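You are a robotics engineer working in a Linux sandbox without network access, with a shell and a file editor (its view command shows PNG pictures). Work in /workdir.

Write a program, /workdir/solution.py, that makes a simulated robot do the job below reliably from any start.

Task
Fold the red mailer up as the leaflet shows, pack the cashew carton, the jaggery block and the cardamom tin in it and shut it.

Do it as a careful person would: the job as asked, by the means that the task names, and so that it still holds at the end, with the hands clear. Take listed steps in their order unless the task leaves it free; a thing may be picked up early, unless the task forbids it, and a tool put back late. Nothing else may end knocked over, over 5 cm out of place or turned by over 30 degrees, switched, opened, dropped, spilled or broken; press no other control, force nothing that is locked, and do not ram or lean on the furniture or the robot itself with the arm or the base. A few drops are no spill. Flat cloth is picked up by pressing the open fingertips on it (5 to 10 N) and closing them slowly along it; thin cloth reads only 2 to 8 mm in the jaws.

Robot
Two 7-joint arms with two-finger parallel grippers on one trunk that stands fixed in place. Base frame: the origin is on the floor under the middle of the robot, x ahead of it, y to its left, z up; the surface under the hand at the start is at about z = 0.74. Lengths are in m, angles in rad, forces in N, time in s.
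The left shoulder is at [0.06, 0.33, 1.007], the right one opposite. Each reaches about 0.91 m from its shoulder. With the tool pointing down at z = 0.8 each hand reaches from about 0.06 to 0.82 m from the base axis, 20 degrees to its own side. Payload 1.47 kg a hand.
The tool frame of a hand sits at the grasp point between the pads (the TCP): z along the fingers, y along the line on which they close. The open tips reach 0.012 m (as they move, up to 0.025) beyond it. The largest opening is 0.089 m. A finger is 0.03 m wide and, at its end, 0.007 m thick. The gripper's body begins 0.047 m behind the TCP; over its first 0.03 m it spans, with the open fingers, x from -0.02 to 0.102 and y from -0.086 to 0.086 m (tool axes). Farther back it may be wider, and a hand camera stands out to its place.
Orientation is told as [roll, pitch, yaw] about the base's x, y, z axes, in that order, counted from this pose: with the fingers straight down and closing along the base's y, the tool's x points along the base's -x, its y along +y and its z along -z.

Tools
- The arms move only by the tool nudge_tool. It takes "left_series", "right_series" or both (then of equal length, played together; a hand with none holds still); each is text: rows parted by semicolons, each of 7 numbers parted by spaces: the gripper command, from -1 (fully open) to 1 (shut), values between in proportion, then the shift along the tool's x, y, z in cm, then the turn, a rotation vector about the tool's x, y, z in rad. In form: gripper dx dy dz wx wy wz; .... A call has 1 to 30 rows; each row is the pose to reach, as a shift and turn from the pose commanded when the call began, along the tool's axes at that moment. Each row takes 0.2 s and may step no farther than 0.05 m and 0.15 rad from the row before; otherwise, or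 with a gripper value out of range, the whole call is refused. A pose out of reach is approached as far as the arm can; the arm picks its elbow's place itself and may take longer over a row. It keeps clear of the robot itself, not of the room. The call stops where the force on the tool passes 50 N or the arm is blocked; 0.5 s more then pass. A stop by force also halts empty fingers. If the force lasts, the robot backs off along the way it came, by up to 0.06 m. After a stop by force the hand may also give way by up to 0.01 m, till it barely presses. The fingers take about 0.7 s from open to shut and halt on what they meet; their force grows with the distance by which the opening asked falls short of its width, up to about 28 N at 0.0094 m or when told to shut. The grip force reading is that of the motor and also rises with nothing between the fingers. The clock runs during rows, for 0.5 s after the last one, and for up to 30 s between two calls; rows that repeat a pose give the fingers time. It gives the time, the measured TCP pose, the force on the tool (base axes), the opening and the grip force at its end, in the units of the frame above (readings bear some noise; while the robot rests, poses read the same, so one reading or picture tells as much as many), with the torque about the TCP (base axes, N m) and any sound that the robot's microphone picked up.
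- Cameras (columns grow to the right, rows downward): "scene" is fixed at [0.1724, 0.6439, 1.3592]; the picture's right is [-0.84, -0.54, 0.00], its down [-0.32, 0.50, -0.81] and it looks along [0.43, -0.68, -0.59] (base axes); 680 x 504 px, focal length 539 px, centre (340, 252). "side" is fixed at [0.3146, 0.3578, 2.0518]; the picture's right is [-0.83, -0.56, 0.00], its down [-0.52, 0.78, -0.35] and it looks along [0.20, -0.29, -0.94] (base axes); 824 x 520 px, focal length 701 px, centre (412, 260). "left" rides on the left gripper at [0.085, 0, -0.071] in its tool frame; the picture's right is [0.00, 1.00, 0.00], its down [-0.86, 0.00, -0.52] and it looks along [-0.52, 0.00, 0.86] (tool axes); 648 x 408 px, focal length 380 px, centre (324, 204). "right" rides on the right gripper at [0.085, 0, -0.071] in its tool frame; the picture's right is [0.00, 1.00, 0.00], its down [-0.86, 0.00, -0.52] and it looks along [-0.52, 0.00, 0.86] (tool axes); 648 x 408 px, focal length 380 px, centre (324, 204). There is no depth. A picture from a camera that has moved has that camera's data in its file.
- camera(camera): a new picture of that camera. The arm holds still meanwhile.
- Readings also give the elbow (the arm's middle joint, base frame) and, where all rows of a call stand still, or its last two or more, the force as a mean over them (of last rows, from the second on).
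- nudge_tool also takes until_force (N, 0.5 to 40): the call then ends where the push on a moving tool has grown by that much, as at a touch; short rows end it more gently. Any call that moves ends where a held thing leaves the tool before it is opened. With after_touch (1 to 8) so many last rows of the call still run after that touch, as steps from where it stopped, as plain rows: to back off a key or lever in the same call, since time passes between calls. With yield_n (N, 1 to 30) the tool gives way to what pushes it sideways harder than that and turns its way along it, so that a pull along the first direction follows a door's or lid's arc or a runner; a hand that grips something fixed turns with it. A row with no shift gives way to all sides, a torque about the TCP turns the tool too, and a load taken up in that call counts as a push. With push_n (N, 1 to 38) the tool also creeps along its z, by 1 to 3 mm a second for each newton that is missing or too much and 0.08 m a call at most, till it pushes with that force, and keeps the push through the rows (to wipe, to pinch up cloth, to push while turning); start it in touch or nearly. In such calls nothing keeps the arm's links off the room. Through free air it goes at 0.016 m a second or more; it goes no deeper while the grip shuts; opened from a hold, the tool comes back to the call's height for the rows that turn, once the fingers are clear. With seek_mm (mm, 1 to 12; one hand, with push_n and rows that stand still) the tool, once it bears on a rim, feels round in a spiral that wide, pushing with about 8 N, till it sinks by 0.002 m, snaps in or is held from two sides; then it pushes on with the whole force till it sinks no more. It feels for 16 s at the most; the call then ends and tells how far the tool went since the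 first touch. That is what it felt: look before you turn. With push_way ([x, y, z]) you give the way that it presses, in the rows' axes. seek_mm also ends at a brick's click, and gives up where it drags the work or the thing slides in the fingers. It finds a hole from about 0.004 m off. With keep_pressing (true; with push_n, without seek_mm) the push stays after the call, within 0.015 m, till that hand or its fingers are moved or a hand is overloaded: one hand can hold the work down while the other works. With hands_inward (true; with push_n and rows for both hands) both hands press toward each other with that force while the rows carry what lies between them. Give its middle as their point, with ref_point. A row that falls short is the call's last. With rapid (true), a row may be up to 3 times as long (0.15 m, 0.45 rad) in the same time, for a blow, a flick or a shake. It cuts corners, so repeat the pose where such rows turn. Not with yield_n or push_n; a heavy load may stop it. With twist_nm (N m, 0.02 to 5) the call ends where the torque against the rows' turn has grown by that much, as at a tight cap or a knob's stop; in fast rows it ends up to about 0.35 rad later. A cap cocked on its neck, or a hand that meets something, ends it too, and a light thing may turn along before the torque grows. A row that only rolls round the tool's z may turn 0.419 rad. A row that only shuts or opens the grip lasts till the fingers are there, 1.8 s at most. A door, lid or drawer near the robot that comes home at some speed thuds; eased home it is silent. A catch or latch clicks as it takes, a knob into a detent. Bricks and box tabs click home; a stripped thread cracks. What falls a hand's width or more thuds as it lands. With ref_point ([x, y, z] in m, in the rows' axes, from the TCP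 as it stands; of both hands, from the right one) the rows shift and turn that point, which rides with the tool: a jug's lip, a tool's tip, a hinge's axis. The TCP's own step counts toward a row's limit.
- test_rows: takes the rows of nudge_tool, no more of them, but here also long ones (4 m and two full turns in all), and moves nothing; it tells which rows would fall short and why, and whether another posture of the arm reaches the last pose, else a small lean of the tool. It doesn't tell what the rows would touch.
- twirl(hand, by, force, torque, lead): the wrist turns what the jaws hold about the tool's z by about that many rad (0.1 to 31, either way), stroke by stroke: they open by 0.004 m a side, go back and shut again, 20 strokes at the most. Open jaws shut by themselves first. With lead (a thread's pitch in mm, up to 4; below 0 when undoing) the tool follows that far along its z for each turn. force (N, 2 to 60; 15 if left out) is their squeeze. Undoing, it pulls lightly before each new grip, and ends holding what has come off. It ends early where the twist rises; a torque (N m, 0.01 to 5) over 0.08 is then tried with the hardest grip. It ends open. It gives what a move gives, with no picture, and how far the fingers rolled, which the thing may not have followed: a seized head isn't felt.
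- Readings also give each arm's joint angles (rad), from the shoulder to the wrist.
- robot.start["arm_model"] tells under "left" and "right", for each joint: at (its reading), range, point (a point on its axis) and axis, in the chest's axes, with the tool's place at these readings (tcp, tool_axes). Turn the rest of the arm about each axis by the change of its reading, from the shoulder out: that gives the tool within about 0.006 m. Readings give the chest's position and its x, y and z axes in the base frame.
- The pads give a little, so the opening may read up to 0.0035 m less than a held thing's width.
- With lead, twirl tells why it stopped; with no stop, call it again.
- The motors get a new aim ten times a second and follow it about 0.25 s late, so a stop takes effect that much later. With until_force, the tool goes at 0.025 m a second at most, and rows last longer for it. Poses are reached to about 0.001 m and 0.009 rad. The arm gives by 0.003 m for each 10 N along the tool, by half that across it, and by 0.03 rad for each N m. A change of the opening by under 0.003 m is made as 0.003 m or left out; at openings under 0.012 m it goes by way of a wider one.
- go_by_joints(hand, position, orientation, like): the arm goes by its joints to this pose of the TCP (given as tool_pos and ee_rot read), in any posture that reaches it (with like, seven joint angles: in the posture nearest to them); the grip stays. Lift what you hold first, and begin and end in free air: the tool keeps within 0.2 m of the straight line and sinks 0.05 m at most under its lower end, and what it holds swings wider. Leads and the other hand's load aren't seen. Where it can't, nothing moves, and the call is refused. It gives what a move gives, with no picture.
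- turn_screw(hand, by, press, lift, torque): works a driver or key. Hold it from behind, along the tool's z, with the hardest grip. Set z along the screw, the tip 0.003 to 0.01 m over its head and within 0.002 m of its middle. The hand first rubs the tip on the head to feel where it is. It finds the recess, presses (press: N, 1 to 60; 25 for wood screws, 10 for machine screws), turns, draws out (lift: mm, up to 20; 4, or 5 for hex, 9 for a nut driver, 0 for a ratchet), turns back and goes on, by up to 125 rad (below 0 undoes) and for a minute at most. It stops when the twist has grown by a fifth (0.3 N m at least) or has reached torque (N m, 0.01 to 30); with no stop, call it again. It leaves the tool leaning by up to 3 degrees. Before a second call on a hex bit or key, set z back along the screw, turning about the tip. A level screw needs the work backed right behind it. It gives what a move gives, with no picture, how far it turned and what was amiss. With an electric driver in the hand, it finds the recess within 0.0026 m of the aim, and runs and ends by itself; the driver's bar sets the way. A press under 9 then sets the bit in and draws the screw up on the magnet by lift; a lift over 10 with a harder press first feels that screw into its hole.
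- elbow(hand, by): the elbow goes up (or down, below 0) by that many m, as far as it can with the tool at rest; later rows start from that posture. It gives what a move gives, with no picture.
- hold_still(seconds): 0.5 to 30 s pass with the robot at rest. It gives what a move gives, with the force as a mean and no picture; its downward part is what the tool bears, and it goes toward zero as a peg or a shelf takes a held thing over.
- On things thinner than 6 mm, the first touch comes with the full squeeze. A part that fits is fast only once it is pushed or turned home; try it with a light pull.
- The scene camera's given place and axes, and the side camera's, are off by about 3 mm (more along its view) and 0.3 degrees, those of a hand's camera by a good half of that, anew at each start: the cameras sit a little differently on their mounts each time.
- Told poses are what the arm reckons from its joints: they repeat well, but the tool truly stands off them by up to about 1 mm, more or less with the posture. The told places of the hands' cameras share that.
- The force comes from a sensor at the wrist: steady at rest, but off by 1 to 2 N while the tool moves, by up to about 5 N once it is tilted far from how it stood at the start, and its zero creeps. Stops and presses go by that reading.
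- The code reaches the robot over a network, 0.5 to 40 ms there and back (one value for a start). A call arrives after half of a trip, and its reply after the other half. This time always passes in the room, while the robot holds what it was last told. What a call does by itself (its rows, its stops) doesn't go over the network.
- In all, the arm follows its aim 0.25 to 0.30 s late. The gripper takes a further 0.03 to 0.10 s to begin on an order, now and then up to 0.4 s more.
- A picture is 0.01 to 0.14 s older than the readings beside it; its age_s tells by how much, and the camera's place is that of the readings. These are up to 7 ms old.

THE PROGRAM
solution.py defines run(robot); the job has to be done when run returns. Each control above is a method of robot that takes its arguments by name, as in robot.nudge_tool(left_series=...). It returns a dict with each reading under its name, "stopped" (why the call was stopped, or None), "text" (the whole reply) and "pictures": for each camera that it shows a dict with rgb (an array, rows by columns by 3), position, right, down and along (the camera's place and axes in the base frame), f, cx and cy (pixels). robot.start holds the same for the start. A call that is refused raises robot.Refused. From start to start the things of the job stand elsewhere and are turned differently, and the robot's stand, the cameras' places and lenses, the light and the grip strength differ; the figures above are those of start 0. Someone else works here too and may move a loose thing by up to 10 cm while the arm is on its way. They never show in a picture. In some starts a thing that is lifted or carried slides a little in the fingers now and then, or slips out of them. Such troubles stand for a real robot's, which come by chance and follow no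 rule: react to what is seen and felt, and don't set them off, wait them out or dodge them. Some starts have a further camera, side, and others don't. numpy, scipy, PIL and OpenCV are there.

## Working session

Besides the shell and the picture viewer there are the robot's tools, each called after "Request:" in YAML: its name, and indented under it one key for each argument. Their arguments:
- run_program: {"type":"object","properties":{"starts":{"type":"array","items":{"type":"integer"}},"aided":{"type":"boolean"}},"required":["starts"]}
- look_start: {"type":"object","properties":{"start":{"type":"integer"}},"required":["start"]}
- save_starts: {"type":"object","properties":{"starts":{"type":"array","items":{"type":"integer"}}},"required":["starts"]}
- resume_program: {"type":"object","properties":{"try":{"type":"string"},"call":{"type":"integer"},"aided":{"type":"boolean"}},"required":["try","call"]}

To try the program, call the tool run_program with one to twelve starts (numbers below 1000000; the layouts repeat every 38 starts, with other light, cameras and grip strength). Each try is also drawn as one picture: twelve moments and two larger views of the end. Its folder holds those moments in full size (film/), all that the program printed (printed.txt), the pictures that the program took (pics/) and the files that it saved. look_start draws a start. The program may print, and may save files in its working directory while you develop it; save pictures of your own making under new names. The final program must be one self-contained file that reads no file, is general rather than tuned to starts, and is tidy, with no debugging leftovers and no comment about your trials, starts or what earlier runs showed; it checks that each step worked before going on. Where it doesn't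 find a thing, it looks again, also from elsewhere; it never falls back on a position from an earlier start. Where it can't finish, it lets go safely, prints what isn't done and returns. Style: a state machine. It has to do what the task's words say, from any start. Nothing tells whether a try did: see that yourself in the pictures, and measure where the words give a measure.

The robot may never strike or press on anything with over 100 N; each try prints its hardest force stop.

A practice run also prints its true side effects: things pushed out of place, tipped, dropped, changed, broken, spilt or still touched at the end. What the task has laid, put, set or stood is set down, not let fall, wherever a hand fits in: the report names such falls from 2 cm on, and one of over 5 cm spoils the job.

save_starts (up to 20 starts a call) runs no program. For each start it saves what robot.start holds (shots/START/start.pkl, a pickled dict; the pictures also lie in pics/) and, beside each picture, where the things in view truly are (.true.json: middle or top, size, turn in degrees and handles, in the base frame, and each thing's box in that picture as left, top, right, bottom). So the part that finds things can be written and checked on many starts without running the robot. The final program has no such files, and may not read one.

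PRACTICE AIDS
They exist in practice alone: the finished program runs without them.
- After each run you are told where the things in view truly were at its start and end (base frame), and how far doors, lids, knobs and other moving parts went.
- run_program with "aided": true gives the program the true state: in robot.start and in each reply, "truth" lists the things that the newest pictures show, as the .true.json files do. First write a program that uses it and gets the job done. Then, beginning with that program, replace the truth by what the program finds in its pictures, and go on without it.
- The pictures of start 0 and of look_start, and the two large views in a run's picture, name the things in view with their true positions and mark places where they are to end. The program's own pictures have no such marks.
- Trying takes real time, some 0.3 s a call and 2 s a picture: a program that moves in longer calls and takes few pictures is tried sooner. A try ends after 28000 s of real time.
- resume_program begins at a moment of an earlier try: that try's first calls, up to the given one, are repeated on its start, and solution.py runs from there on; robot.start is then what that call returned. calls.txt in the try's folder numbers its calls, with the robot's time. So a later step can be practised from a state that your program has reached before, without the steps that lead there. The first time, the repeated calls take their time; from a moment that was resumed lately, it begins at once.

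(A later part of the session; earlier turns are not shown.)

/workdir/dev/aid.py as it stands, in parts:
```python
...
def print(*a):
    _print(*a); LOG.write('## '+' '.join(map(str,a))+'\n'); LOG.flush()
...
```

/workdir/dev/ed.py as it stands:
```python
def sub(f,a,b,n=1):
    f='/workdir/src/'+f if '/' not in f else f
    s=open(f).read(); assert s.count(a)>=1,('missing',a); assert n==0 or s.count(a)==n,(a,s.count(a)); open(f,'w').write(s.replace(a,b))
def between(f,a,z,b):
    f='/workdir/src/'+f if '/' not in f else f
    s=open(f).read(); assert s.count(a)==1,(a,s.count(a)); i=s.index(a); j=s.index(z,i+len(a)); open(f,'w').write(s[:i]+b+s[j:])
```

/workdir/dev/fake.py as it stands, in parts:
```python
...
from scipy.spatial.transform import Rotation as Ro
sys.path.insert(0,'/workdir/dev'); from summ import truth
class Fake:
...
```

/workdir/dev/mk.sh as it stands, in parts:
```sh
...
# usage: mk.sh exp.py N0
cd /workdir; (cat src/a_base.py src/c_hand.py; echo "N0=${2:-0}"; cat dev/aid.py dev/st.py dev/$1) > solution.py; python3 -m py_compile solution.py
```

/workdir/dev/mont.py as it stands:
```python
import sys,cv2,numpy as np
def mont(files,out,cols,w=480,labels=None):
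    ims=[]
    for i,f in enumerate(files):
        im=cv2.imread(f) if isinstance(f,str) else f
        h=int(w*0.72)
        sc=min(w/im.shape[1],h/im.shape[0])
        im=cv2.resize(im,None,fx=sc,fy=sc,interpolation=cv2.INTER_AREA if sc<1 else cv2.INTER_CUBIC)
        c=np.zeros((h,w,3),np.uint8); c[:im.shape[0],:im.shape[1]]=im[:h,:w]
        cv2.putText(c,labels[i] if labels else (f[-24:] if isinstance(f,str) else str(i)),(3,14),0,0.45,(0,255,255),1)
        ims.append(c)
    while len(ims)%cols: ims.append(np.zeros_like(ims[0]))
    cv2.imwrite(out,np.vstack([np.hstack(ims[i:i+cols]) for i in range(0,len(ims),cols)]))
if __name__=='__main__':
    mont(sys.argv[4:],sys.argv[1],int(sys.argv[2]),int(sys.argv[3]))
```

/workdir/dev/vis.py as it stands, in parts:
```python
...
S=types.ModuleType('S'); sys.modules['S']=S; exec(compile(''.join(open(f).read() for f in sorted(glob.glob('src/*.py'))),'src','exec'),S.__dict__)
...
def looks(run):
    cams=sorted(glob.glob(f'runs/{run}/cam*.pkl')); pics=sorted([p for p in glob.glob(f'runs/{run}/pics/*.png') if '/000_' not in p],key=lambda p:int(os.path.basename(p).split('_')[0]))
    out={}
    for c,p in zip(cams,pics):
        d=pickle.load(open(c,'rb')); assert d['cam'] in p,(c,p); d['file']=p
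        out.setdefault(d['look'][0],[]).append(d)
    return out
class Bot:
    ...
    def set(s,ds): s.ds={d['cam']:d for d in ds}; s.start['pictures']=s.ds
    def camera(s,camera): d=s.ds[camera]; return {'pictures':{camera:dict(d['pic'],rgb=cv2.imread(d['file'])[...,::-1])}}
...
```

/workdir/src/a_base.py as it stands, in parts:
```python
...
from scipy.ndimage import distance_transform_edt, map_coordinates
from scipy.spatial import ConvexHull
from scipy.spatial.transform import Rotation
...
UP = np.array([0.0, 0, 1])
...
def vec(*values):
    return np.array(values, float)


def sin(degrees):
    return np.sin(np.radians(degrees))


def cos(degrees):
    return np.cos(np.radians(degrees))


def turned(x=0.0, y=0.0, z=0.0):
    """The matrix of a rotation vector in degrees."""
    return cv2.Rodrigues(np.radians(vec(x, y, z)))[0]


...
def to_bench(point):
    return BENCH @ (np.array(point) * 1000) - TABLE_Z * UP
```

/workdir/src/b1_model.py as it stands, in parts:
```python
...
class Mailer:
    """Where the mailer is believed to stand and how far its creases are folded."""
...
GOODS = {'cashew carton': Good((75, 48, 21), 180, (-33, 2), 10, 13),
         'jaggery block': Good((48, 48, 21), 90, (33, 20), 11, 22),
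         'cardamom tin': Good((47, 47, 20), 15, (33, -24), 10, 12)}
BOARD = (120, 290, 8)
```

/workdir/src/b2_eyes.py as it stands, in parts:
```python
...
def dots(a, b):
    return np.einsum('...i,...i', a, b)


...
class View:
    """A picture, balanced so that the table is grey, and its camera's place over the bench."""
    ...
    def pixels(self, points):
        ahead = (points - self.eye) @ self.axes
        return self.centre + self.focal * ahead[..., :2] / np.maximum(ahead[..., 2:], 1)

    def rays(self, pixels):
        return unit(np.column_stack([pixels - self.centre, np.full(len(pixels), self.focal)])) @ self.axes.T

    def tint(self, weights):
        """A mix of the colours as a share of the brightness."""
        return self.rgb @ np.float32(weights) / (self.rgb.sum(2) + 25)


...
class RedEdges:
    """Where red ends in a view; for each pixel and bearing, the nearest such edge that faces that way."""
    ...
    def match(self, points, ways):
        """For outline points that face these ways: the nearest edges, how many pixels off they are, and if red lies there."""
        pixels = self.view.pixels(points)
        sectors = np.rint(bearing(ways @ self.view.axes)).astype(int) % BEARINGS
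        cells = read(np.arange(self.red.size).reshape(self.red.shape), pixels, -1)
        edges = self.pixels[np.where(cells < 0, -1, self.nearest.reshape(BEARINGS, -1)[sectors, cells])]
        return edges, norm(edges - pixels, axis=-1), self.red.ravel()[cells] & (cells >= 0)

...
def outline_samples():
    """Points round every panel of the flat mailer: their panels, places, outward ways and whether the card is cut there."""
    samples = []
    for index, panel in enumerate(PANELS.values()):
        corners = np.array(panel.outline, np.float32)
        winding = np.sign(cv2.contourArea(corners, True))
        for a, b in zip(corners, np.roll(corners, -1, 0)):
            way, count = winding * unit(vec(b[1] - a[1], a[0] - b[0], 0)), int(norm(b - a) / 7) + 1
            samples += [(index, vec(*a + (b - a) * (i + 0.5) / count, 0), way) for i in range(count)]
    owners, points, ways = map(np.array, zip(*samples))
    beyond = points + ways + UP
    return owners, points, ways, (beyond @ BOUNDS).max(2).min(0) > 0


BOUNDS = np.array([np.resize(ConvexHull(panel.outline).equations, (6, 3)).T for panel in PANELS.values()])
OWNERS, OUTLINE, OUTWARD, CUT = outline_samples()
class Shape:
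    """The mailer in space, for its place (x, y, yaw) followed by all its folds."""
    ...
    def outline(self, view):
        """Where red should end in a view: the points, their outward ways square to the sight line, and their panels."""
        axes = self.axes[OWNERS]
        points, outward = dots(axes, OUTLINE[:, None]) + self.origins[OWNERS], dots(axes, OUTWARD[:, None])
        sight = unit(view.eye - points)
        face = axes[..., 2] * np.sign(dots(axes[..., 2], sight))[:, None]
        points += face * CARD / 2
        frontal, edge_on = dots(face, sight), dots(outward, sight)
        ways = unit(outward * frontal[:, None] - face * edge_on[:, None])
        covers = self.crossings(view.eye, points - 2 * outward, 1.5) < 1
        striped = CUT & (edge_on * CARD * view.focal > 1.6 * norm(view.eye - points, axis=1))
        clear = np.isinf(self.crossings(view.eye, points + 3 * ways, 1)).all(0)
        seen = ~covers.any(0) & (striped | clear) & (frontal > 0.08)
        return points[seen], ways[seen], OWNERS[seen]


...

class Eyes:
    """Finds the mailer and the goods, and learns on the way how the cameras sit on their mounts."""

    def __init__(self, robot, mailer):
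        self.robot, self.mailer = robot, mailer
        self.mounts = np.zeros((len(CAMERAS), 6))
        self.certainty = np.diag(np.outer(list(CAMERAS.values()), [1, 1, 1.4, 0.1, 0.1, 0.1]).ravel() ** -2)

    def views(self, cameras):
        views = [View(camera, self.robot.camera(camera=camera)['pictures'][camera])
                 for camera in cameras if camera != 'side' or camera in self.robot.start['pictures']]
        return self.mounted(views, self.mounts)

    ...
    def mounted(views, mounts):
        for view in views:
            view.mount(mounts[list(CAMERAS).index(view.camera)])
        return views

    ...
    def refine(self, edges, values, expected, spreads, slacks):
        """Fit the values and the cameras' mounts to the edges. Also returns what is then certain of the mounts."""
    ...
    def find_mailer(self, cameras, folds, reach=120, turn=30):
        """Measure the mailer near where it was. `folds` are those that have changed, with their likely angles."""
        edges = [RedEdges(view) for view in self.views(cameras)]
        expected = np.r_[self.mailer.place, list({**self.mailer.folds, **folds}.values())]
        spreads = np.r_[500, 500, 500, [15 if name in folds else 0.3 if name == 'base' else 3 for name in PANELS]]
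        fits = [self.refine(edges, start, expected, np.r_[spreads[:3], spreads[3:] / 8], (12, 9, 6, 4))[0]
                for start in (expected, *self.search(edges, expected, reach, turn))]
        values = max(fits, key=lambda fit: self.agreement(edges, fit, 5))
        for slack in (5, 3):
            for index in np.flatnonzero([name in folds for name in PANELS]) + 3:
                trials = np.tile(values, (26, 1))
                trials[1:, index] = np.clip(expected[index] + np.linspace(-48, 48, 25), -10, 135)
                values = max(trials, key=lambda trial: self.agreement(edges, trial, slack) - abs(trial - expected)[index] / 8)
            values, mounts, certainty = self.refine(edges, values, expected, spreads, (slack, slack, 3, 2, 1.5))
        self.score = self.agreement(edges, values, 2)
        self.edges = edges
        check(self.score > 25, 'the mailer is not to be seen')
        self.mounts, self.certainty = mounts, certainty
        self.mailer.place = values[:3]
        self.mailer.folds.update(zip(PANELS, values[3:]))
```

```bash
cd /workdir && export OMP_NUM_THREADS=1; (timeout 550 python3 dev/vis.py 049_start4 049_start9 049_start24 q > /tmp/o1 &) ; timeout 550 python3 dev/vis.py 049_start34 102 195 215 >/dev/null; timeout 500 python3 dev/vis.py 046_start23 044_start10 q; sleep 20; cut -c1-130 /tmp/o1 | grep -v take_stock
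```

```text
046/23 109 fold_ears lr e[-1.1 -0.3 -0.3] s60 1s F81/73
046/23 151 raise_right_wall lr e[ 1.2  0.8 -0.5] s126 2s rI17/41 rT25/1
046/23 184 slide_over lr e[ 0.8 -0.1 -0.2] s154 3s rfe83/90 rbe81/90
046/23 206 raise_left_wall lr e[-0.6 -0.7 -0.4] s90 1s lbe83/89 lO39/81 lT22/-3 lI12/42 rfe83/90 rT90/85 rbe81/90
046/23 223 raise_left_wall lr e[0.4 0.1 0.1] s160 3s lfe83/90 lT52/79 lI47/100 rfe84/90 rT91/83 rbe81/90
046/23 238 pack ls e[ 0.9 -0.6 -0.4] s136 1s lfe82/90 rfe84/90 rT91/83 rbe81/90
046/23 256 pack ls e[ 0.4 -0.7 -0.4] s140 1s lfe81/90 rfe84/90 rT91/83 rbe81/90
046/23 274 pack ls e[ 0.4 -0.9 -0.4] s140 1s lfe81/90 rfe84/90 rT91/83 rbe81/90
046/23 308 shut_lid lrs e[-0.9 -0.4 -0.5] s148 2s lfe80/90 rfe83/90 rT91/83 rbe81/90 lW53/89 K83/97
046/23 319 take_stock ss e[-0.2 -0.1 -0. ] s51 1s lfe80/90 rfe83/90 rT91/83 rbe81/90 lW67/89 K83/97
046/23 322 take_stock lr e[-0.3 -0.5 -0.2] s104 1s lfe80/90 rfe82/90 rT90/83 rbe80/90 lW66/89 K83/97
046/23 333 shut_lid lrs e[-0.7 -0.9 -0.2] s152 2s lfe78/90 rfe83/90 rT91/83 L94/82 rbe80/90 lW73/89 K82/96
046/23 344 take_stock ss e[ 0.  -1.2 -0.1] s51 1s lfe78/90 rfe83/90 rT90/83 L93/82 rbe80/90 lW73/89 K82/96
046/23 347 take_stock lr e[-0.3 -0.5 -0.1] s120 1s lfe78/90 rfe82/90 rT90/83 L94/82 rbe79/90 lW72/89 K82/96
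046/23 358 shut_lid lrs e[ 0.  -1.  -0.1] s153 2s lfe77/90 rfe81/90 rT90/83 L89/82 rbe81/90 K83/96
046_start23 mounts [ 1.2  0.7  2.7  0.   0.2 -0.  -1.2 -0.5  1.9 -0.1 -0.  -0.2]
044/10 76 raise_back ls e[-0.3 -0.3  0.2] s198 1s lW1/5
044/10 106 fold_ears lr e[-3.2 -0.2  0.1] s94 1s 
044/10 149 raise_right_wall lr e[-0.4  2.3 -0.6] s137 1s rT21/3 rI11/41
044/10 167 take_stock ss e[ 0.  -0.3  0.3] s185 1s F72/82 rO33/45 rT20/4 rI27/47
044/10 170 take_stock lr e[-0.1 -0.1  0.5] s224 1s F73/82 rT21/3 rI28/41
044/10 182 take_stock ss e[ 0.  -0.2  0.4] s186 1s F73/82 rT20/3 rI27/41
044/10 185 take_stock lr e[-0.   0.1  0.5] s227 1s F73/82 rT20/3 rI27/41
044_start10 mounts [-0.2 -0.1  1.9 -0.3  0.1 -0.2 -0.3  0.5  1.9 -0.2  0.2 -0.2]
```

View /tmp/v.png

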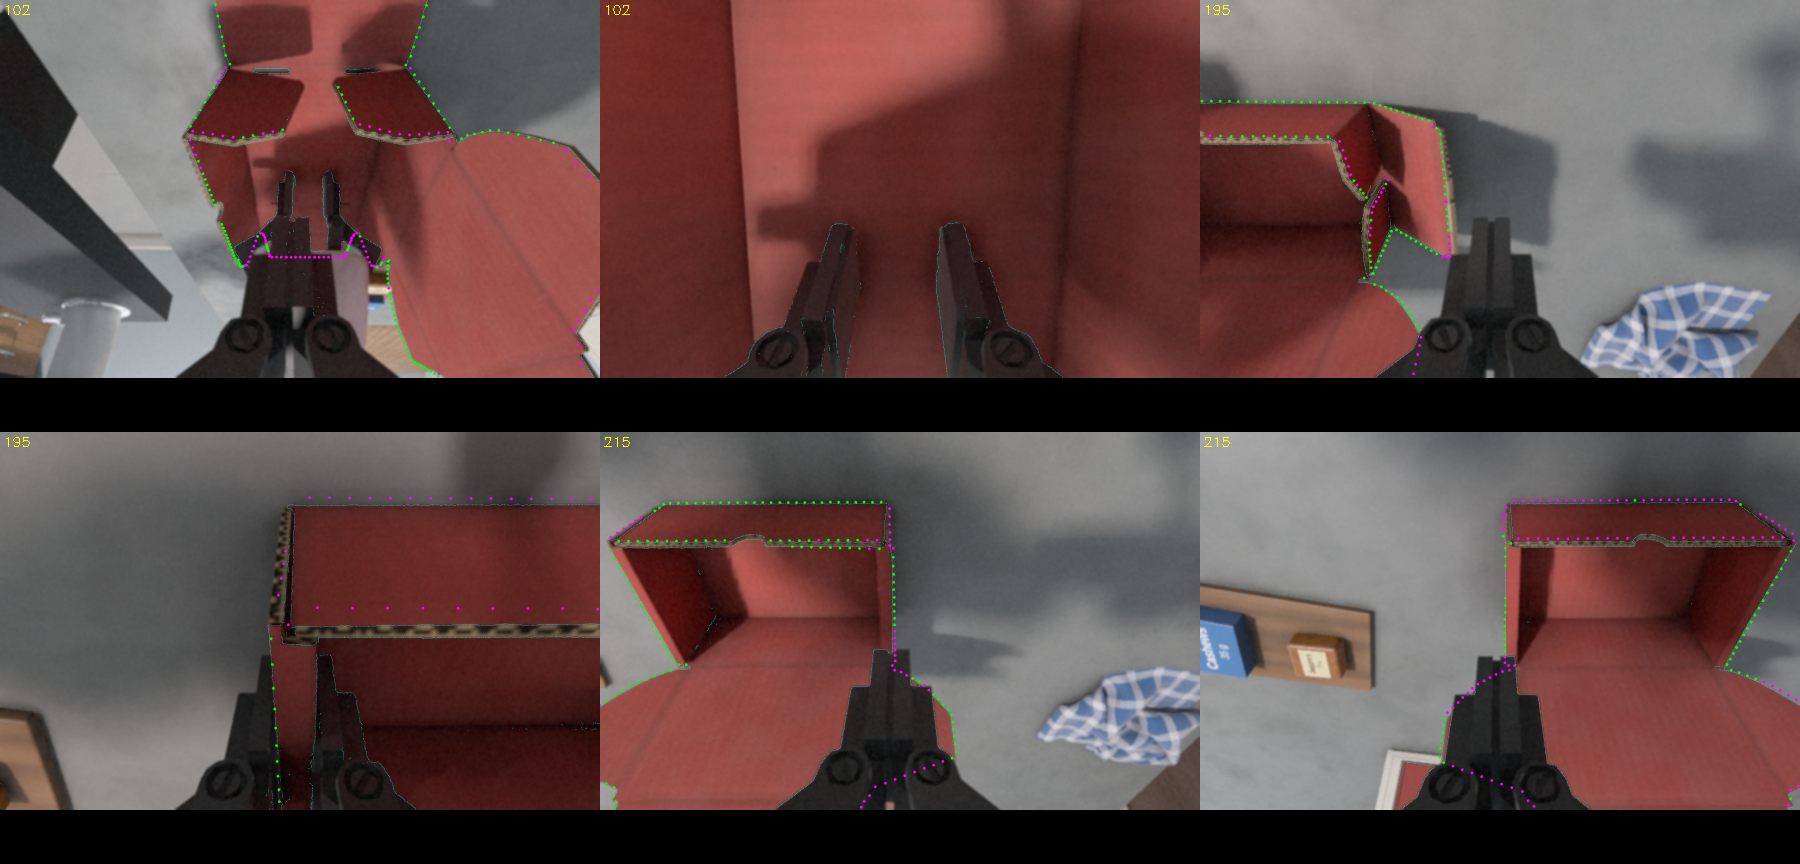

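```bash
cd /workdir && cut -c1-120 /tmp/o1 | grep -v "take_stock\|pack\|shut" | head -30; cat > dev/cal.py <<'EOF'
import sys; sys.path.insert(0,'/workdir/dev')
from vis import *
from collections import defaultdict
R=defaultdict(list); N=list(S.PANELS)
for run in sys.argv[1:]:
    bot=Bot(); M=S.Mailer(); E=S.Eyes(bot,M); keep=[]
    for n,ds in looks(run).items():
        d=ds[-1]
        if len(d['look'])<3 or 'raise_left_wall' in d['where'] and len(d['look'][2])<4 or 'shut_lid' in d['where'] or 'take_stock' in d['where']: continue
        bot.set(ds); cams=[c for c in d['look'][1] if c in('left','right')]
        v=np.r_[d['place'],[d['folds'].get(k,0) for k in N]]
        edges=[S.RedEdges(x) for x in E.views(cams)]
        v2,E.mounts,E.certainty=E.refine(edges,v,v,np.r_[.3,.3,.2,np.full(17,.3)],(5,4,3,2,2)); keep.append((ds,cams,v2))
    print(run,E.mounts[:2].ravel())
    for ds,cams,v in keep:
        bot.set(ds); sh=S.Shape(v)
        for x in E.views(cams):
            e=S.RedEdges(x); P,W,O=sh.outline(x); f,off,_=e.match(P,W); dist=np.linalg.norm(P-x.eye,axis=1); r=dist*S.dots(x.rays(f),W)
            loc=np.einsum('ni,nij->nj',P-sh.origins[O],sh.axes[O])
            for p,l,o,q,of,di in zip(P,loc,O,r,off,dist):
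                if of*di/x.focal>5: continue
                i=np.flatnonzero(S.OWNERS==o); i=i[np.linalg.norm(S.OUTLINE[i,:2]-l[:2],axis=1).argmin()]
                w=S.OUTWARD[i,:2]*(np.sign(l[0]),1); facing=(sh.axes[o]@S.OUTWARD[i])@(x.eye-p)>0
                R[(N[o].replace('left ','').replace('right ',''),int(round(np.degrees(np.arctan2(w[1],w[0]+1e-9)))),'cut' if S.CUT[i] else 'crease','up' if abs(sh.axes[o][2,2])<0.9 else 'flat','T' if facing else 'A')].append(q)
out=defaultdict(str)
for k in sorted(R):
    if len(R[k])>15: out[k[:3]]+=f' {k[3]}{k[4]} {np.median(R[k]):.1f}({len(R[k])})'
for k,v in out.items(): print(*k,v)
EOF
export OMP_NUM_THREADS=1; timeout 570 python3 dev/cal.py 049_start34 049_start4 049_start24 046_start23 044_start10 049_start9
```

```text
049/4 198 slide_over lr e[ 0.1 -0.6 -0.1] s154 3s rfe84/90 rT91/82 rbe80/90
049/4 220 raise_left_wall lr e[-1.7 -0.3 -0.4] s104 1s lbe82/89 lO39/81 rfe83/90 rT91/81 lW4/-1 rbe80/90
FAILED the mailer is not to be seen
FAILED the mailer is not to be seen
FAILED the mailer is not to be seen
FAILED the mailer is not to be seen
049_start4 mounts [ 1.4  1.4 -0.6 -0.1 -0.1  0.2 -0.3 -3.2  1.4  0.  -0.   0.1]
049/9 102 fold_ears lr e[-2.3 -0.9  0.1] s98 1s 
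049/9 186 slide_over lr e[ 0.2 -0.8  0.1] s163 2s rfe85/90 rbe83/90 rO83/90 rT92/85
049/9 208 raise_left_wall lr e[-1.6 -0.1 -0.4] s94 1s lO38/80 rfe85/90 rbe83/90 rT92/85
049/9 231 raise_left_wall lr e[-0.3 -1.   0.3] s163 3s lT43/84 rfe85/90 rbe83/90 rT92/83 lI55/95
049_start9 mounts [ 0.3 -1.3  1.4 -0.   0.1 -0.2  0.2  1.4  1.1 -0.2 -0.1 -0.2]
049/24 2 survey lrss e[-1.1  2.3 -0.4] s302 13s 
049/24 155 raise_right_wall lr e[-1.1  3.4 -0.9] s128 1s 
049/24 191 slide_over lr e[-0.5 -0.2 -0.5] s120 3s rfe84/90 rbe82/90 rO85/90 rT91/86 L16/-3
049/24 213 raise_left_wall lr e[-0.9 -0.  -0.8] s78 1s lO39/81 rfe84/90 rbe82/90 rT91/86 L15/-3
049/24 229 raise_left_wall lr e[-0.  -0.3 -0.2] s123 3s rfe83/90 rbe82/90 rT91/84 L15/-3 lT40/84 lI60/95
049_start24 mounts [-0.  -1.6  2.   0.1 -0.1  0.1  0.1 -1.3  0.8  0.1 -0.   0.1]
049_start34 [ 2.2  3.  -2.6  0.1  0.  -0.1  1.6 -0.4  2.9  0.  -0.1 -0. ]
049_start4 [ 1.   2.1 -2.4  0.1 -0.1  0.  -0.4 -3.   0.5  0.1 -0.1 -0. ]
049_start24 [-1.  -0.3  0.6  0.3 -0.  -0.  -0.3 -1.6 -0.2  0.   0.   0. ]
046_start23 [ 0.8  0.8  1.3  0.1  0.3 -0.  -1.4 -0.1  1.1 -0.   0.1 -0.2]
044_start10 [-0.7  1.   0.3 -0.   0.1 -0.1 -1.1  0.8  0.6 -0.   0.2 -0.2]
049_start9 [-0.1 -0.3 -0.1  0.2  0.1 -0.1  0.2  2.   0.4 -0.1 -0.  -0.2]
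back 90 cut  upT 0.8(22)
back ear -180 crease  upA 0.8(101)
back ear 0 cut  flatA 0.6(189) flatT -0.1(238) upA 0.9(47) upT -0.5(199)
back ear 63 cut  flatA -0.1(177) flatT -0.6(155) upA -0.2(54) upT -1.1(191)
back ear 88 cut  flatA 0.4(243) flatT 0.5(103) upT -0.4(260)
back ear 180 crease  upA 0.7(108)
base -90 crease  flatA 1.7(17) flatT -1.1(63)
base 0 crease  flatT -3.1(31)
base 90 crease  flatA 0.7(17)
front -141 crease  upT -0.6(17)
front -90 cut  flatA 0.6(399) flatT 0.1(104) upT -0.6(1868)
front 0 crease  upA 0.9(47)
front 90 crease  upA 0.4(334)
front ear -180 crease  upA 0.7(81) upT 1.5(26)
front ear -88 cut  flatA 1.1(165) flatT 1.0(41) upT 0.0(486)
front ear -63 cut  flatA 0.5(199) flatT -0.4(25) upA -0.4(73) upT -0.7(385)
front ear 0 cut  flatA 0.8(178) flatT -0.3(56) upA 0.3(228) upT -0.4(196)
front ear 180 crease  upA 0.6(107)
inner -180 crease  upT 2.8(129)
inner -88 cut  flatA 0.7(547) flatT 0.2(88) upA -0.3(57)
inner 0 cut  flatA 0.5(658) flatT -0.9(37) upT -0.5(29)
inner 88 cut  flatA 0.1(251) flatT -0.4(291) upA -0.8(60)
lid 0 crease  flatA 0.8(22) upA 2.9(71)
lid 0 cut  flatA 0.1(26) flatT 1.0(18) upA -0.0(28) upT 1.4(43)
top -180 crease  flatA 1.3(300)
top -90 cut  flatA 0.4(98) flatT -1.3(23)
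top 0 crease  upT -1.9(53)
top 90 cut  flatA 0.9(53) flatT -1.0(42)
top 180 crease  flatA 1.1(132)
tuck 0 cut  flatA 0.1(154) flatT 0.3(119) upA -0.4(50) upT 0.3(69)
tuck 23 crease  flatA -0.1(48)
tuck 23 cut  flatA 0.4(25) flatT 0.3(45)
tuck 67 crease  flatA -0.1(42)
tuck 67 cut  flatA -0.3(69)
tuck 90 cut  flatA -0.4(365) upA -0.7(29)
wall -180 crease  upA 0.7(90)
wall -90 cut  flatA 1.1(267) flatT 0.4(20) upA 0.2(136) upT -1.2(90)
wall 0 cut  flatA 1.2(48) upT 2.2(29)
wall 90 cut  flatA 0.2(166) flatT -0.4(92) upA 0.1(242)
wall 180 crease  upA 0.5(216)
wing -73 cut  flatA 1.2(38) flatT 1.1(79) upA 1.0(166)
wing -55 cut  flatA 1.0(72) flatT 0.7(144) upA 0.7(330) upT 0.3(82)
wing -37 cut  flatA 0.4(109) flatT 0.1(209) upA 0.2(376) upT -0.7(228)
wing 0 cut  flatA 0.3(198) flatT 0.1(120) upA -0.1(310) upT -0.3(190)
wing 70 cut  flatA 0.9(392) flatT 1.2(27) upA 0.5(307) upT 0.9(344)
```

```bash
cd /workdir && cat > /tmp/e.py <<'EOF'
import sys; sys.path.insert(0,'/workdir/dev')
from ed import *
E='b2_eyes.py'
sub(E,"""        seen = ~covers.any(0) & (striped | clear) & (frontal > 0.08)
""","""        seen = ~covers.any(0) & (striped | clear) & (CUT | (edge_on < 0)) & (frontal > 0.08)
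        points += ways * np.where(striped, -0.4, 0.4)[:, None]
""")
sub(E,"(beyond @ BOUNDS).max(2).min(0) > 0","(beyond @ BOUNDS).max(2).min(0) > -0.2")
sub(E,"(6, 3)).T","(8, 3)).T")
sub(E,"        self.mounts, self.certainty = mounts, certainty\n","        self.mounts, self.certainty = mounts, certainty\n        self.mounted([e.view for e in edges], mounts)\n")
EOF
python3 /tmp/e.py; export OMP_NUM_THREADS=1; timeout 550 python3 dev/vis.py 049_start24 155 191
```

```text
049/24 2 survey lrss e[-0.9  2.2 -0.4] s310 15s 
049/24 8 raise_front lrs e[ 0.2  0.3 -0.4] s192 1s 
049/24 15 raise_front ls e[-0.2  0.  -0.1] s122 1s 
049/24 31 raise_front lr e[ 0.2  0.5 -0.2] s152 1s 
049/24 44 raise_back lrs e[-0.6  0.5 -0.2] s233 1s 
049/24 60 raise_back ls e[-0.4  0.4  0.1] s186 1s 
049/24 72 raise_back ls e[-0.1  0.1 -0.1] s187 1s 
049/24 83 raise_back ls e[-0.1 -0.2 -0. ] s169 1s 
049/24 96 raise_back ls e[ 0.5 -0.  -0.1] s150 1s 
049/24 113 fold_ears lr e[-2.7  0.8  0. ] s51 1s 
049/24 134 fold_ears lr e[ 1.2 -1.6 -0.7] s78 1s 
049/24 155 raise_right_wall lr e[-0.8  1.  -0.1] s101 1s 
049/24 191 slide_over lr e[-0.7 -0.2 -0.4] s90 3s rfe82/90 rbe80/90 rO85/90 L15/-3
049_start24 mounts [-0.2 -1.5  1.8  0.1 -0.1  0.1  0.5 -1.4 -0.1  0.1  0.   0.1]
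```

View /tmp/v.png

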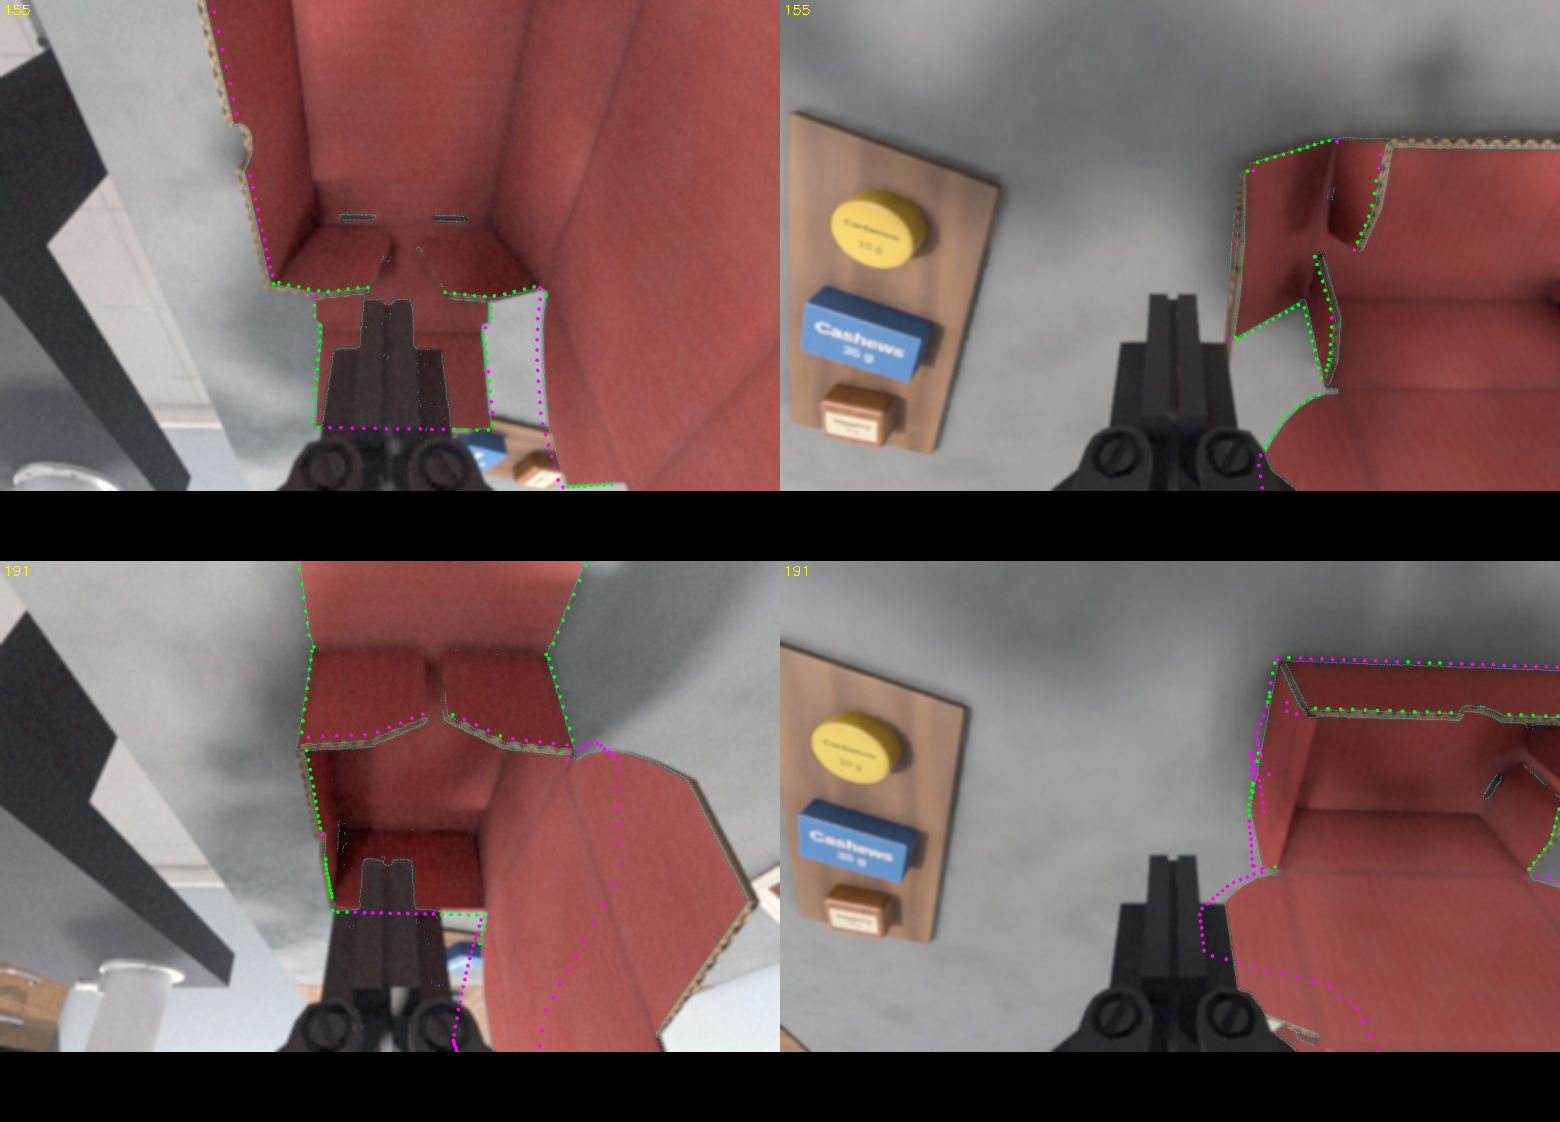

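```bash
cd /workdir && cat > /tmp/e.py <<'EOF'
import sys; sys.path.insert(0,'/workdir/dev')
from ed import *
E='b2_eyes.py'
sub(E,"class Eyes:",'''# ---------------------------------------------------------------- finding the goods

def rounded_block(size, radius):
    """Points on a block with rounded upright edges, about its middle."""
    angles = np.arange(7.5, 360, 15)
    ring = np.column_stack([cos(angles), sin(angles)])
    plan = np.sign(ring) * (vec(*size[:2]) / 2 - radius) + radius * ring
    return np.array([(*point, z) for point in plan for z in (-size[2] / 2, size[2] / 2)])


def looks_of(name):
    """The patches by which one of the goods is known: each a body, and the colour that it has more of than its ground."""
    size = GOODS[name].size
    if name == 'cashew carton':
        return [(rounded_block(size, 0), lambda view: view.tint([-1, 0, 1]), (0.05, 0.1, 0.15))]
    if name == 'cardamom tin':
        return [(rounded_block(size, size[0] / 2), lambda view: view.tint([-1, 2, -1]), (0.04, 0.07, 0.1))]
    label = rounded_block((*JAGGERY_LABEL, 0), 0) + UP * size[2] / 2
    return [(label, lambda view: view.tint([-1, 1, 0]), (-0.12, -0.09, -0.06)),
            (rounded_block(size, 5), lambda view: np.minimum(view.tint([1, -1, 0]), view.tint([0, 2, -2])), (0.06, 0.12, 0.17))]


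def fit_body(view, body, contour, height):
    """The place (x, y, z, yaw) at which a body looks most like this contour, and how well they then overlap."""
    def at_height(pixels, z):
        rays = view.rays(pixels)
        return view.eye + rays * (z - view.eye[2]) / np.minimum(rays[:, 2:], -0.1)

    def place(values):
        z = height / 2 + BOARD[2] / 2 * (1 + np.sin(values[2] / 4))
        return vec(*at_height(middle + values[:2], z)[0], values[3])

    def misfit(values):
        *centre, yaw = place(values)
        shadow = cv2.convexHull(np.float32(view.pixels(body @ turned(z=yaw).T + centre)))
        shared = cv2.intersectConvexConvex(hull, shadow)[0]
        return -min(shared, area) / (cv2.contourArea(hull) + cv2.contourArea(shadow) - shared)

    hull = cv2.convexHull(np.float32(contour + [(0.5, 0), (0, 0.5), (-0.5, 0), (0, -0.5)]).reshape(-1, 2))
    area = cv2.contourArea(contour) + cv2.arcLength(contour, True) / 2
    (x, y), sides, yaw = cv2.minAreaRect(np.float32(at_height(hull[:, 0], height / 2 + body[:, 2].mean() + 4)[:, :2]))
    if not (0.7 < np.prod(sides) / np.prod(np.ptp(body, axis=0)[:2]) < 2.5 and abs(x) < 600 and 250 < y < 900):
        return 0, None
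    middle = view.pixels(vec(x, y, height / 2 + 4)[None])
    start = min((vec(0, 0, 0, yaw + turn) for turn in range(0, 180, 15)), key=misfit)
    best = minimize(misfit, start, method='Nelder-Mead',
                    options={'initial_simplex': start + 4 * np.eye(5, 4), 'xatol': 0.2, 'fatol': 1e-3})
    return -best.fun, place(best.x)


def sightings(view, name):
    """Everything in a view that may be this one of the goods: how well it matches, and its place."""
    for body, colour, levels in looks_of(name):
        image = colour(view)
        for level in levels:
            for contour in cv2.findContours(np.uint8(image > level), cv2.RETR_LIST, cv2.CHAIN_APPROX_SIMPLE)[0]:
                if cv2.contourArea(contour, True) < -60:
                    overlap, place = fit_body(view, body, contour, GOODS[name].size[2])
                    if overlap > 0.7:
                        yield overlap, place


class Eyes:''')
sub('b1_model.py',"BOARD =","JAGGERY_LABEL = (40, 31)\nBOARD =")
sub('a_base.py',"from scipy.spatial import","from scipy.optimize import minimize\nfrom scipy.spatial import")
EOF
python3 /tmp/e.py
cat > dev/visg.py <<'EOF'
import sys; sys.path.insert(0,'/workdir/dev')
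from vis import *
bot=Bot()
for run in [a for a in sys.argv[1:] if 'start' in a]:
    for n,ds in looks(run).items():
        bot.set(ds)
        for d in ds:
            if 'survey' in sys.argv: names=list(S.GOODS) if 'survey' in d['where'] else []
            else: names=[d['look'][1]] if len(d['look'])==2 else []
            if not names: continue
            v=S.View(d['cam'],bot.camera(d['cam'])['pictures'][d['cam']]); o=''
            for name in names:
                t=d['T'][name]; t=S.vec(*S.to_bench(t['centre']),t['yaw']+90); sy=S.GOODS[name].symmetry
                L=sorted(S.sightings(v,name),key=lambda x:-x[0])
                good=[(q,p) for q,p in L if np.linalg.norm((p-t)[:2])<25]; bad=[(q,p) for q,p in L if np.linalg.norm((p-t)[:2])>=25]
                o+=f' | {name[:3]}'
                if good: q,p=good[0]; e=p-t; e[3]=(e[3]+sy/2)%sy-sy/2; o+=f' {q:.2f}{np.round(e).astype(int)}x{len(good)}'
                if bad: o+=f' BAD{bad[0][0]:.2f}{bad[0][1][:2].astype(int)}'
            print(run[:3],run[9:],n,d['cam'][:2],' '.join(o.split()))
EOF
export OMP_NUM_THREADS=1; timeout 550 python3 dev/visg.py 049_start34 049_start24 049_start9 046_start23;  timeout 550 python3 dev/visg.py survey 049_start{34,24,9,4} 046_start23 044_start10
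```

```text
049 34 225 ri | cas 0.99[1 2 0 0]x3
049 34 243 ri | jag 0.92[ 2 9 -7 1]x2
049 34 261 ri | car 0.98[ 1 5 -1 -2]x3
049 24 241 ri | cas 0.98[ 2 -1 0 0]x3
049 24 259 ri | jag 0.94[ 2 4 -3 -1]x4
049 24 277 ri | car 0.98[-1 4 -1 0]x3
049 9 243 ri | cas 0.98[ 0 1 -1 -1]x3
049 9 261 ri | jag 0.92[ 0 5 -6 0]x2
049 9 287 ri | jag 0.76[-5 3 -4 5]x2
049 9 289 ri | jag 0.87[-1 4 -4 8]x2
049 9 314 ri | jag 0.87[-1 3 -4 4]x2 BAD0.74[-140 706]
049 9 339 ri | jag 0.90[-1 2 -4 3]x4 BAD0.75[-154 728]
049 9 364 ri | jag 0.87[-1 3 -4 3]x2 BAD0.76[-155 734]
049 9 389 ri | jag 0.87[-1 2 -4 2]x2
049 9 414 ri | jag 0.92[ 0 0 1 -1]x6 BAD0.73[-180 711]
049 9 416 ri | jag 0.91[0 0 1 1]x3 BAD0.73[-234 736]
049 9 434 ri | car 0.98[ 0 5 -5 6]x3
046 23 233 ri | cas 0.99[1 0 0 0]x3
046 23 251 ri | jag 0.93[-1 4 -4 0]x4
046 23 269 ri | car 0.98[-1 1 -2 -3]x3
049 34 2 le | cas | jag 0.88[ 8 3 -7 4]x2 | car
049 34 2 ri | cas 0.96[ 1 7 -5 -1]x3 | jag 0.89[-1 9 -7 -3]x3 | car 0.95[ 5 8 -6 -1]x3
049 34 2 sc | cas 0.95[13 8 -7 0]x3 | jag 0.93[11 8 -7 0]x2 | car
049 34 2 si | cas 0.96[ 3 1 -7 0]x3 | jag 0.89[-2 0 0 -1]x2 | car 0.94[ 4 0 -8 1]x2
049 24 2 le | cas | jag | car
049 24 2 ri | cas 0.98[ 0 5 -3 0]x3 | jag 0.93[ 1 10 -7 1]x3 BAD0.71[161 483] | car 0.96[-1 4 -3 7]x3
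049 24 2 sc | cas 0.91[-2 9 0 -1]x3 | jag 0.92[-3 13 -7 0]x4 | car
049 24 2 si | cas 0.96[ 3 2 -3 0]x3 | jag 0.90[ 7 3 -7 -3]x2 | car 0.95[ 6 3 -8 1]x2
049 9 2 le | cas | jag | car 0.95[13 11 -8 4]x3
049 9 2 ri | cas 0.97[ 0 1 -2 0]x3 | jag 0.93[-1 3 -7 1]x4 | car 0.95[ 0 6 -7 7]x3
049 9 2 sc | cas | jag | car BAD0.86[216 682]
049 9 2 si | cas 0.96[-1 0 -6 0]x3 | jag 0.93[ 0 -1 0 -1]x4 | car 0.96[-1 2 -8 0]x3
049 4 2 le | cas | jag | car 0.95[ 5 5 -8 -5]x3
049 4 2 ri | cas 0.97[-4 14 -7 0]x3 | jag 0.93[-4 18 -7 0]x2 | car 0.96[-2 5 0 -5]x3
049 4 2 sc | cas 0.95[ 8 0 -1 -1]x3 | jag 0.87[ 6 0 -2 0]x2 | car 0.93[16 3 -8 6]x2
049 4 2 si | cas 0.96[2 4 0 0]x3 | jag 0.88[ 6 7 -7 2]x2 | car 0.94[ 7 5 -8 -6]x2
046 23 2 le | cas | jag | car
046 23 2 ri | cas 0.97[ 2 5 -7 0]x3 | jag 0.92[ 3 6 -7 -1]x3 BAD0.74[325 490] | car 0.96[ 1 2 -5 -5]x3
046 23 2 sc | cas BAD0.70[351 603] | jag 0.86[12 15 -7 0]x2 BAD0.71[330 501] | car 0.95[15 13 -8 -7]x2
046 23 2 si | cas 0.97[0 0 0 0]x3 | jag 0.88[ 2 1 -7 -4]x2 | car 0.96[ 0 1 0 -5]x2
044 10 2 le | cas | jag | car
044 10 2 ri | cas 0.98[ 1 2 -3 0]x3 | jag 0.97[1 0 0 0]x4 BAD0.76[189 619] | car 0.95[ 1 4 -4 -4]x3
044 10 2 sc | cas 0.97[-5 0 -7 1]x3 | jag 0.93[-2 -2 0 2]x4 | car 0.96[-3 -1 0 -2]x3
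044 10 2 si | cas 0.93[ 4 1 -7 -2]x3 | jag 0.91[ 0 -2 0 1]x2 | car 0.94[ 4 1 -8 1]x3
```

```bash
cd /workdir && cat > /tmp/g.py <<'EOF'
import sys; sys.path.insert(0,'/workdir/dev')
from vis import *
bot=Bot(); ims=[]
for run,ns in (('049_start34',(243,261)),('049_start24',(259,277)),('049_start9',(261,416,434)),('046_start23',(251,269))):
    LL=looks(run)
    for n in ns:
        ds=LL[n]; bot.set(ds); d=ds[0]; name=d['look'][1]
        v=S.View(d['cam'],bot.camera(d['cam'])['pictures'][d['cam']]); t=d['T'][name]; t=S.vec(*S.to_bench(t['centre']),t['yaw']+90)
        c=np.int32(v.pixels(t[None,:3])[0]); o=''
        for body,colour,levels in S.looks_of(name):
            im=cv2.resize((255*(np.clip(v.rgb,0,255)/255)**0.7).astype(np.uint8)[c[1]-70:c[1]+70,c[0]-90:c[0]+90,::-1],None,fx=3,fy=3,interpolation=cv2.INTER_CUBIC)
            for level,col in zip(levels,((255,0,0),(0,255,0),(0,0,255))):
                for k in cv2.findContours(np.uint8(colour(v)>level),cv2.RETR_LIST,cv2.CHAIN_APPROX_SIMPLE)[0]:
                    if cv2.contourArea(k,True)<-600:
                        cv2.polylines(im,[(k-c+(90,70))*3+1],True,col)
                        if len(set(body[:,2]))==1 and cv2.pointPolygonTest(k,tuple(map(float,c)),False)>0:
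                            r=v.rays(k[:,0]); P=v.eye+r*(t[2]+10.5-v.eye[2])/r[:,2:]; R=cv2.minAreaRect(np.float32(P[:,:2])); o+=f' {np.array(R[1])}{np.array(R[0])-t[:2]}'
            h=cv2.convexHull(np.int32((v.pixels(body@S.turned(z=t[3]).T+t[:3])-c+(90,70))*3+1)); cv2.polylines(im,[h],True,(255,255,255)); ims.append(im)
        print(run,n,o)
mont(ims,'/tmp/v.png',5,340)
EOF
OMP_NUM_THREADS=1 python3 /tmp/g.py
```

```text
049_start34 243  [350.4 580.8][18.7 91.6] [40.2 28.1][1.8 3.3] [39.1 27.3][1.7 3.1]
049_start34 261 
049_start24 259  [28.7 40.4][0.7 3. ] [362.1 629.9][26.8 95.1] [27.4 39.5][0.7 2.9] [26.2 38.7][0.7 2.9]
049_start24 277 
049_start9 261  [615.5 353.6][ 2.5 94.9] [39.3 27.4][ 0.3 -1.2] [609.7 353.6][-0.4 94.9] [38.5 26.2][ 0.2 -1.3] [608.7 353.6][-0.9 94.9]
049_start9 416  [553.4 356.7][27.2 99.3] [39.1 26.9][ 0.4 -1.2] [551.4 356.7][28.1 99.4] [38.2 25.7][ 0.3 -1.3] [550.8 356.6][28.5 99.5]
049_start9 434 
046_start23 251  [40.  28.3][-0.8 -0.5] [598.8 352.2][-8.1 93.2] [39.1 27.1][-0.8 -0.6] [38.4 26.3][-0.8 -0.6]
046_start23 269 
```

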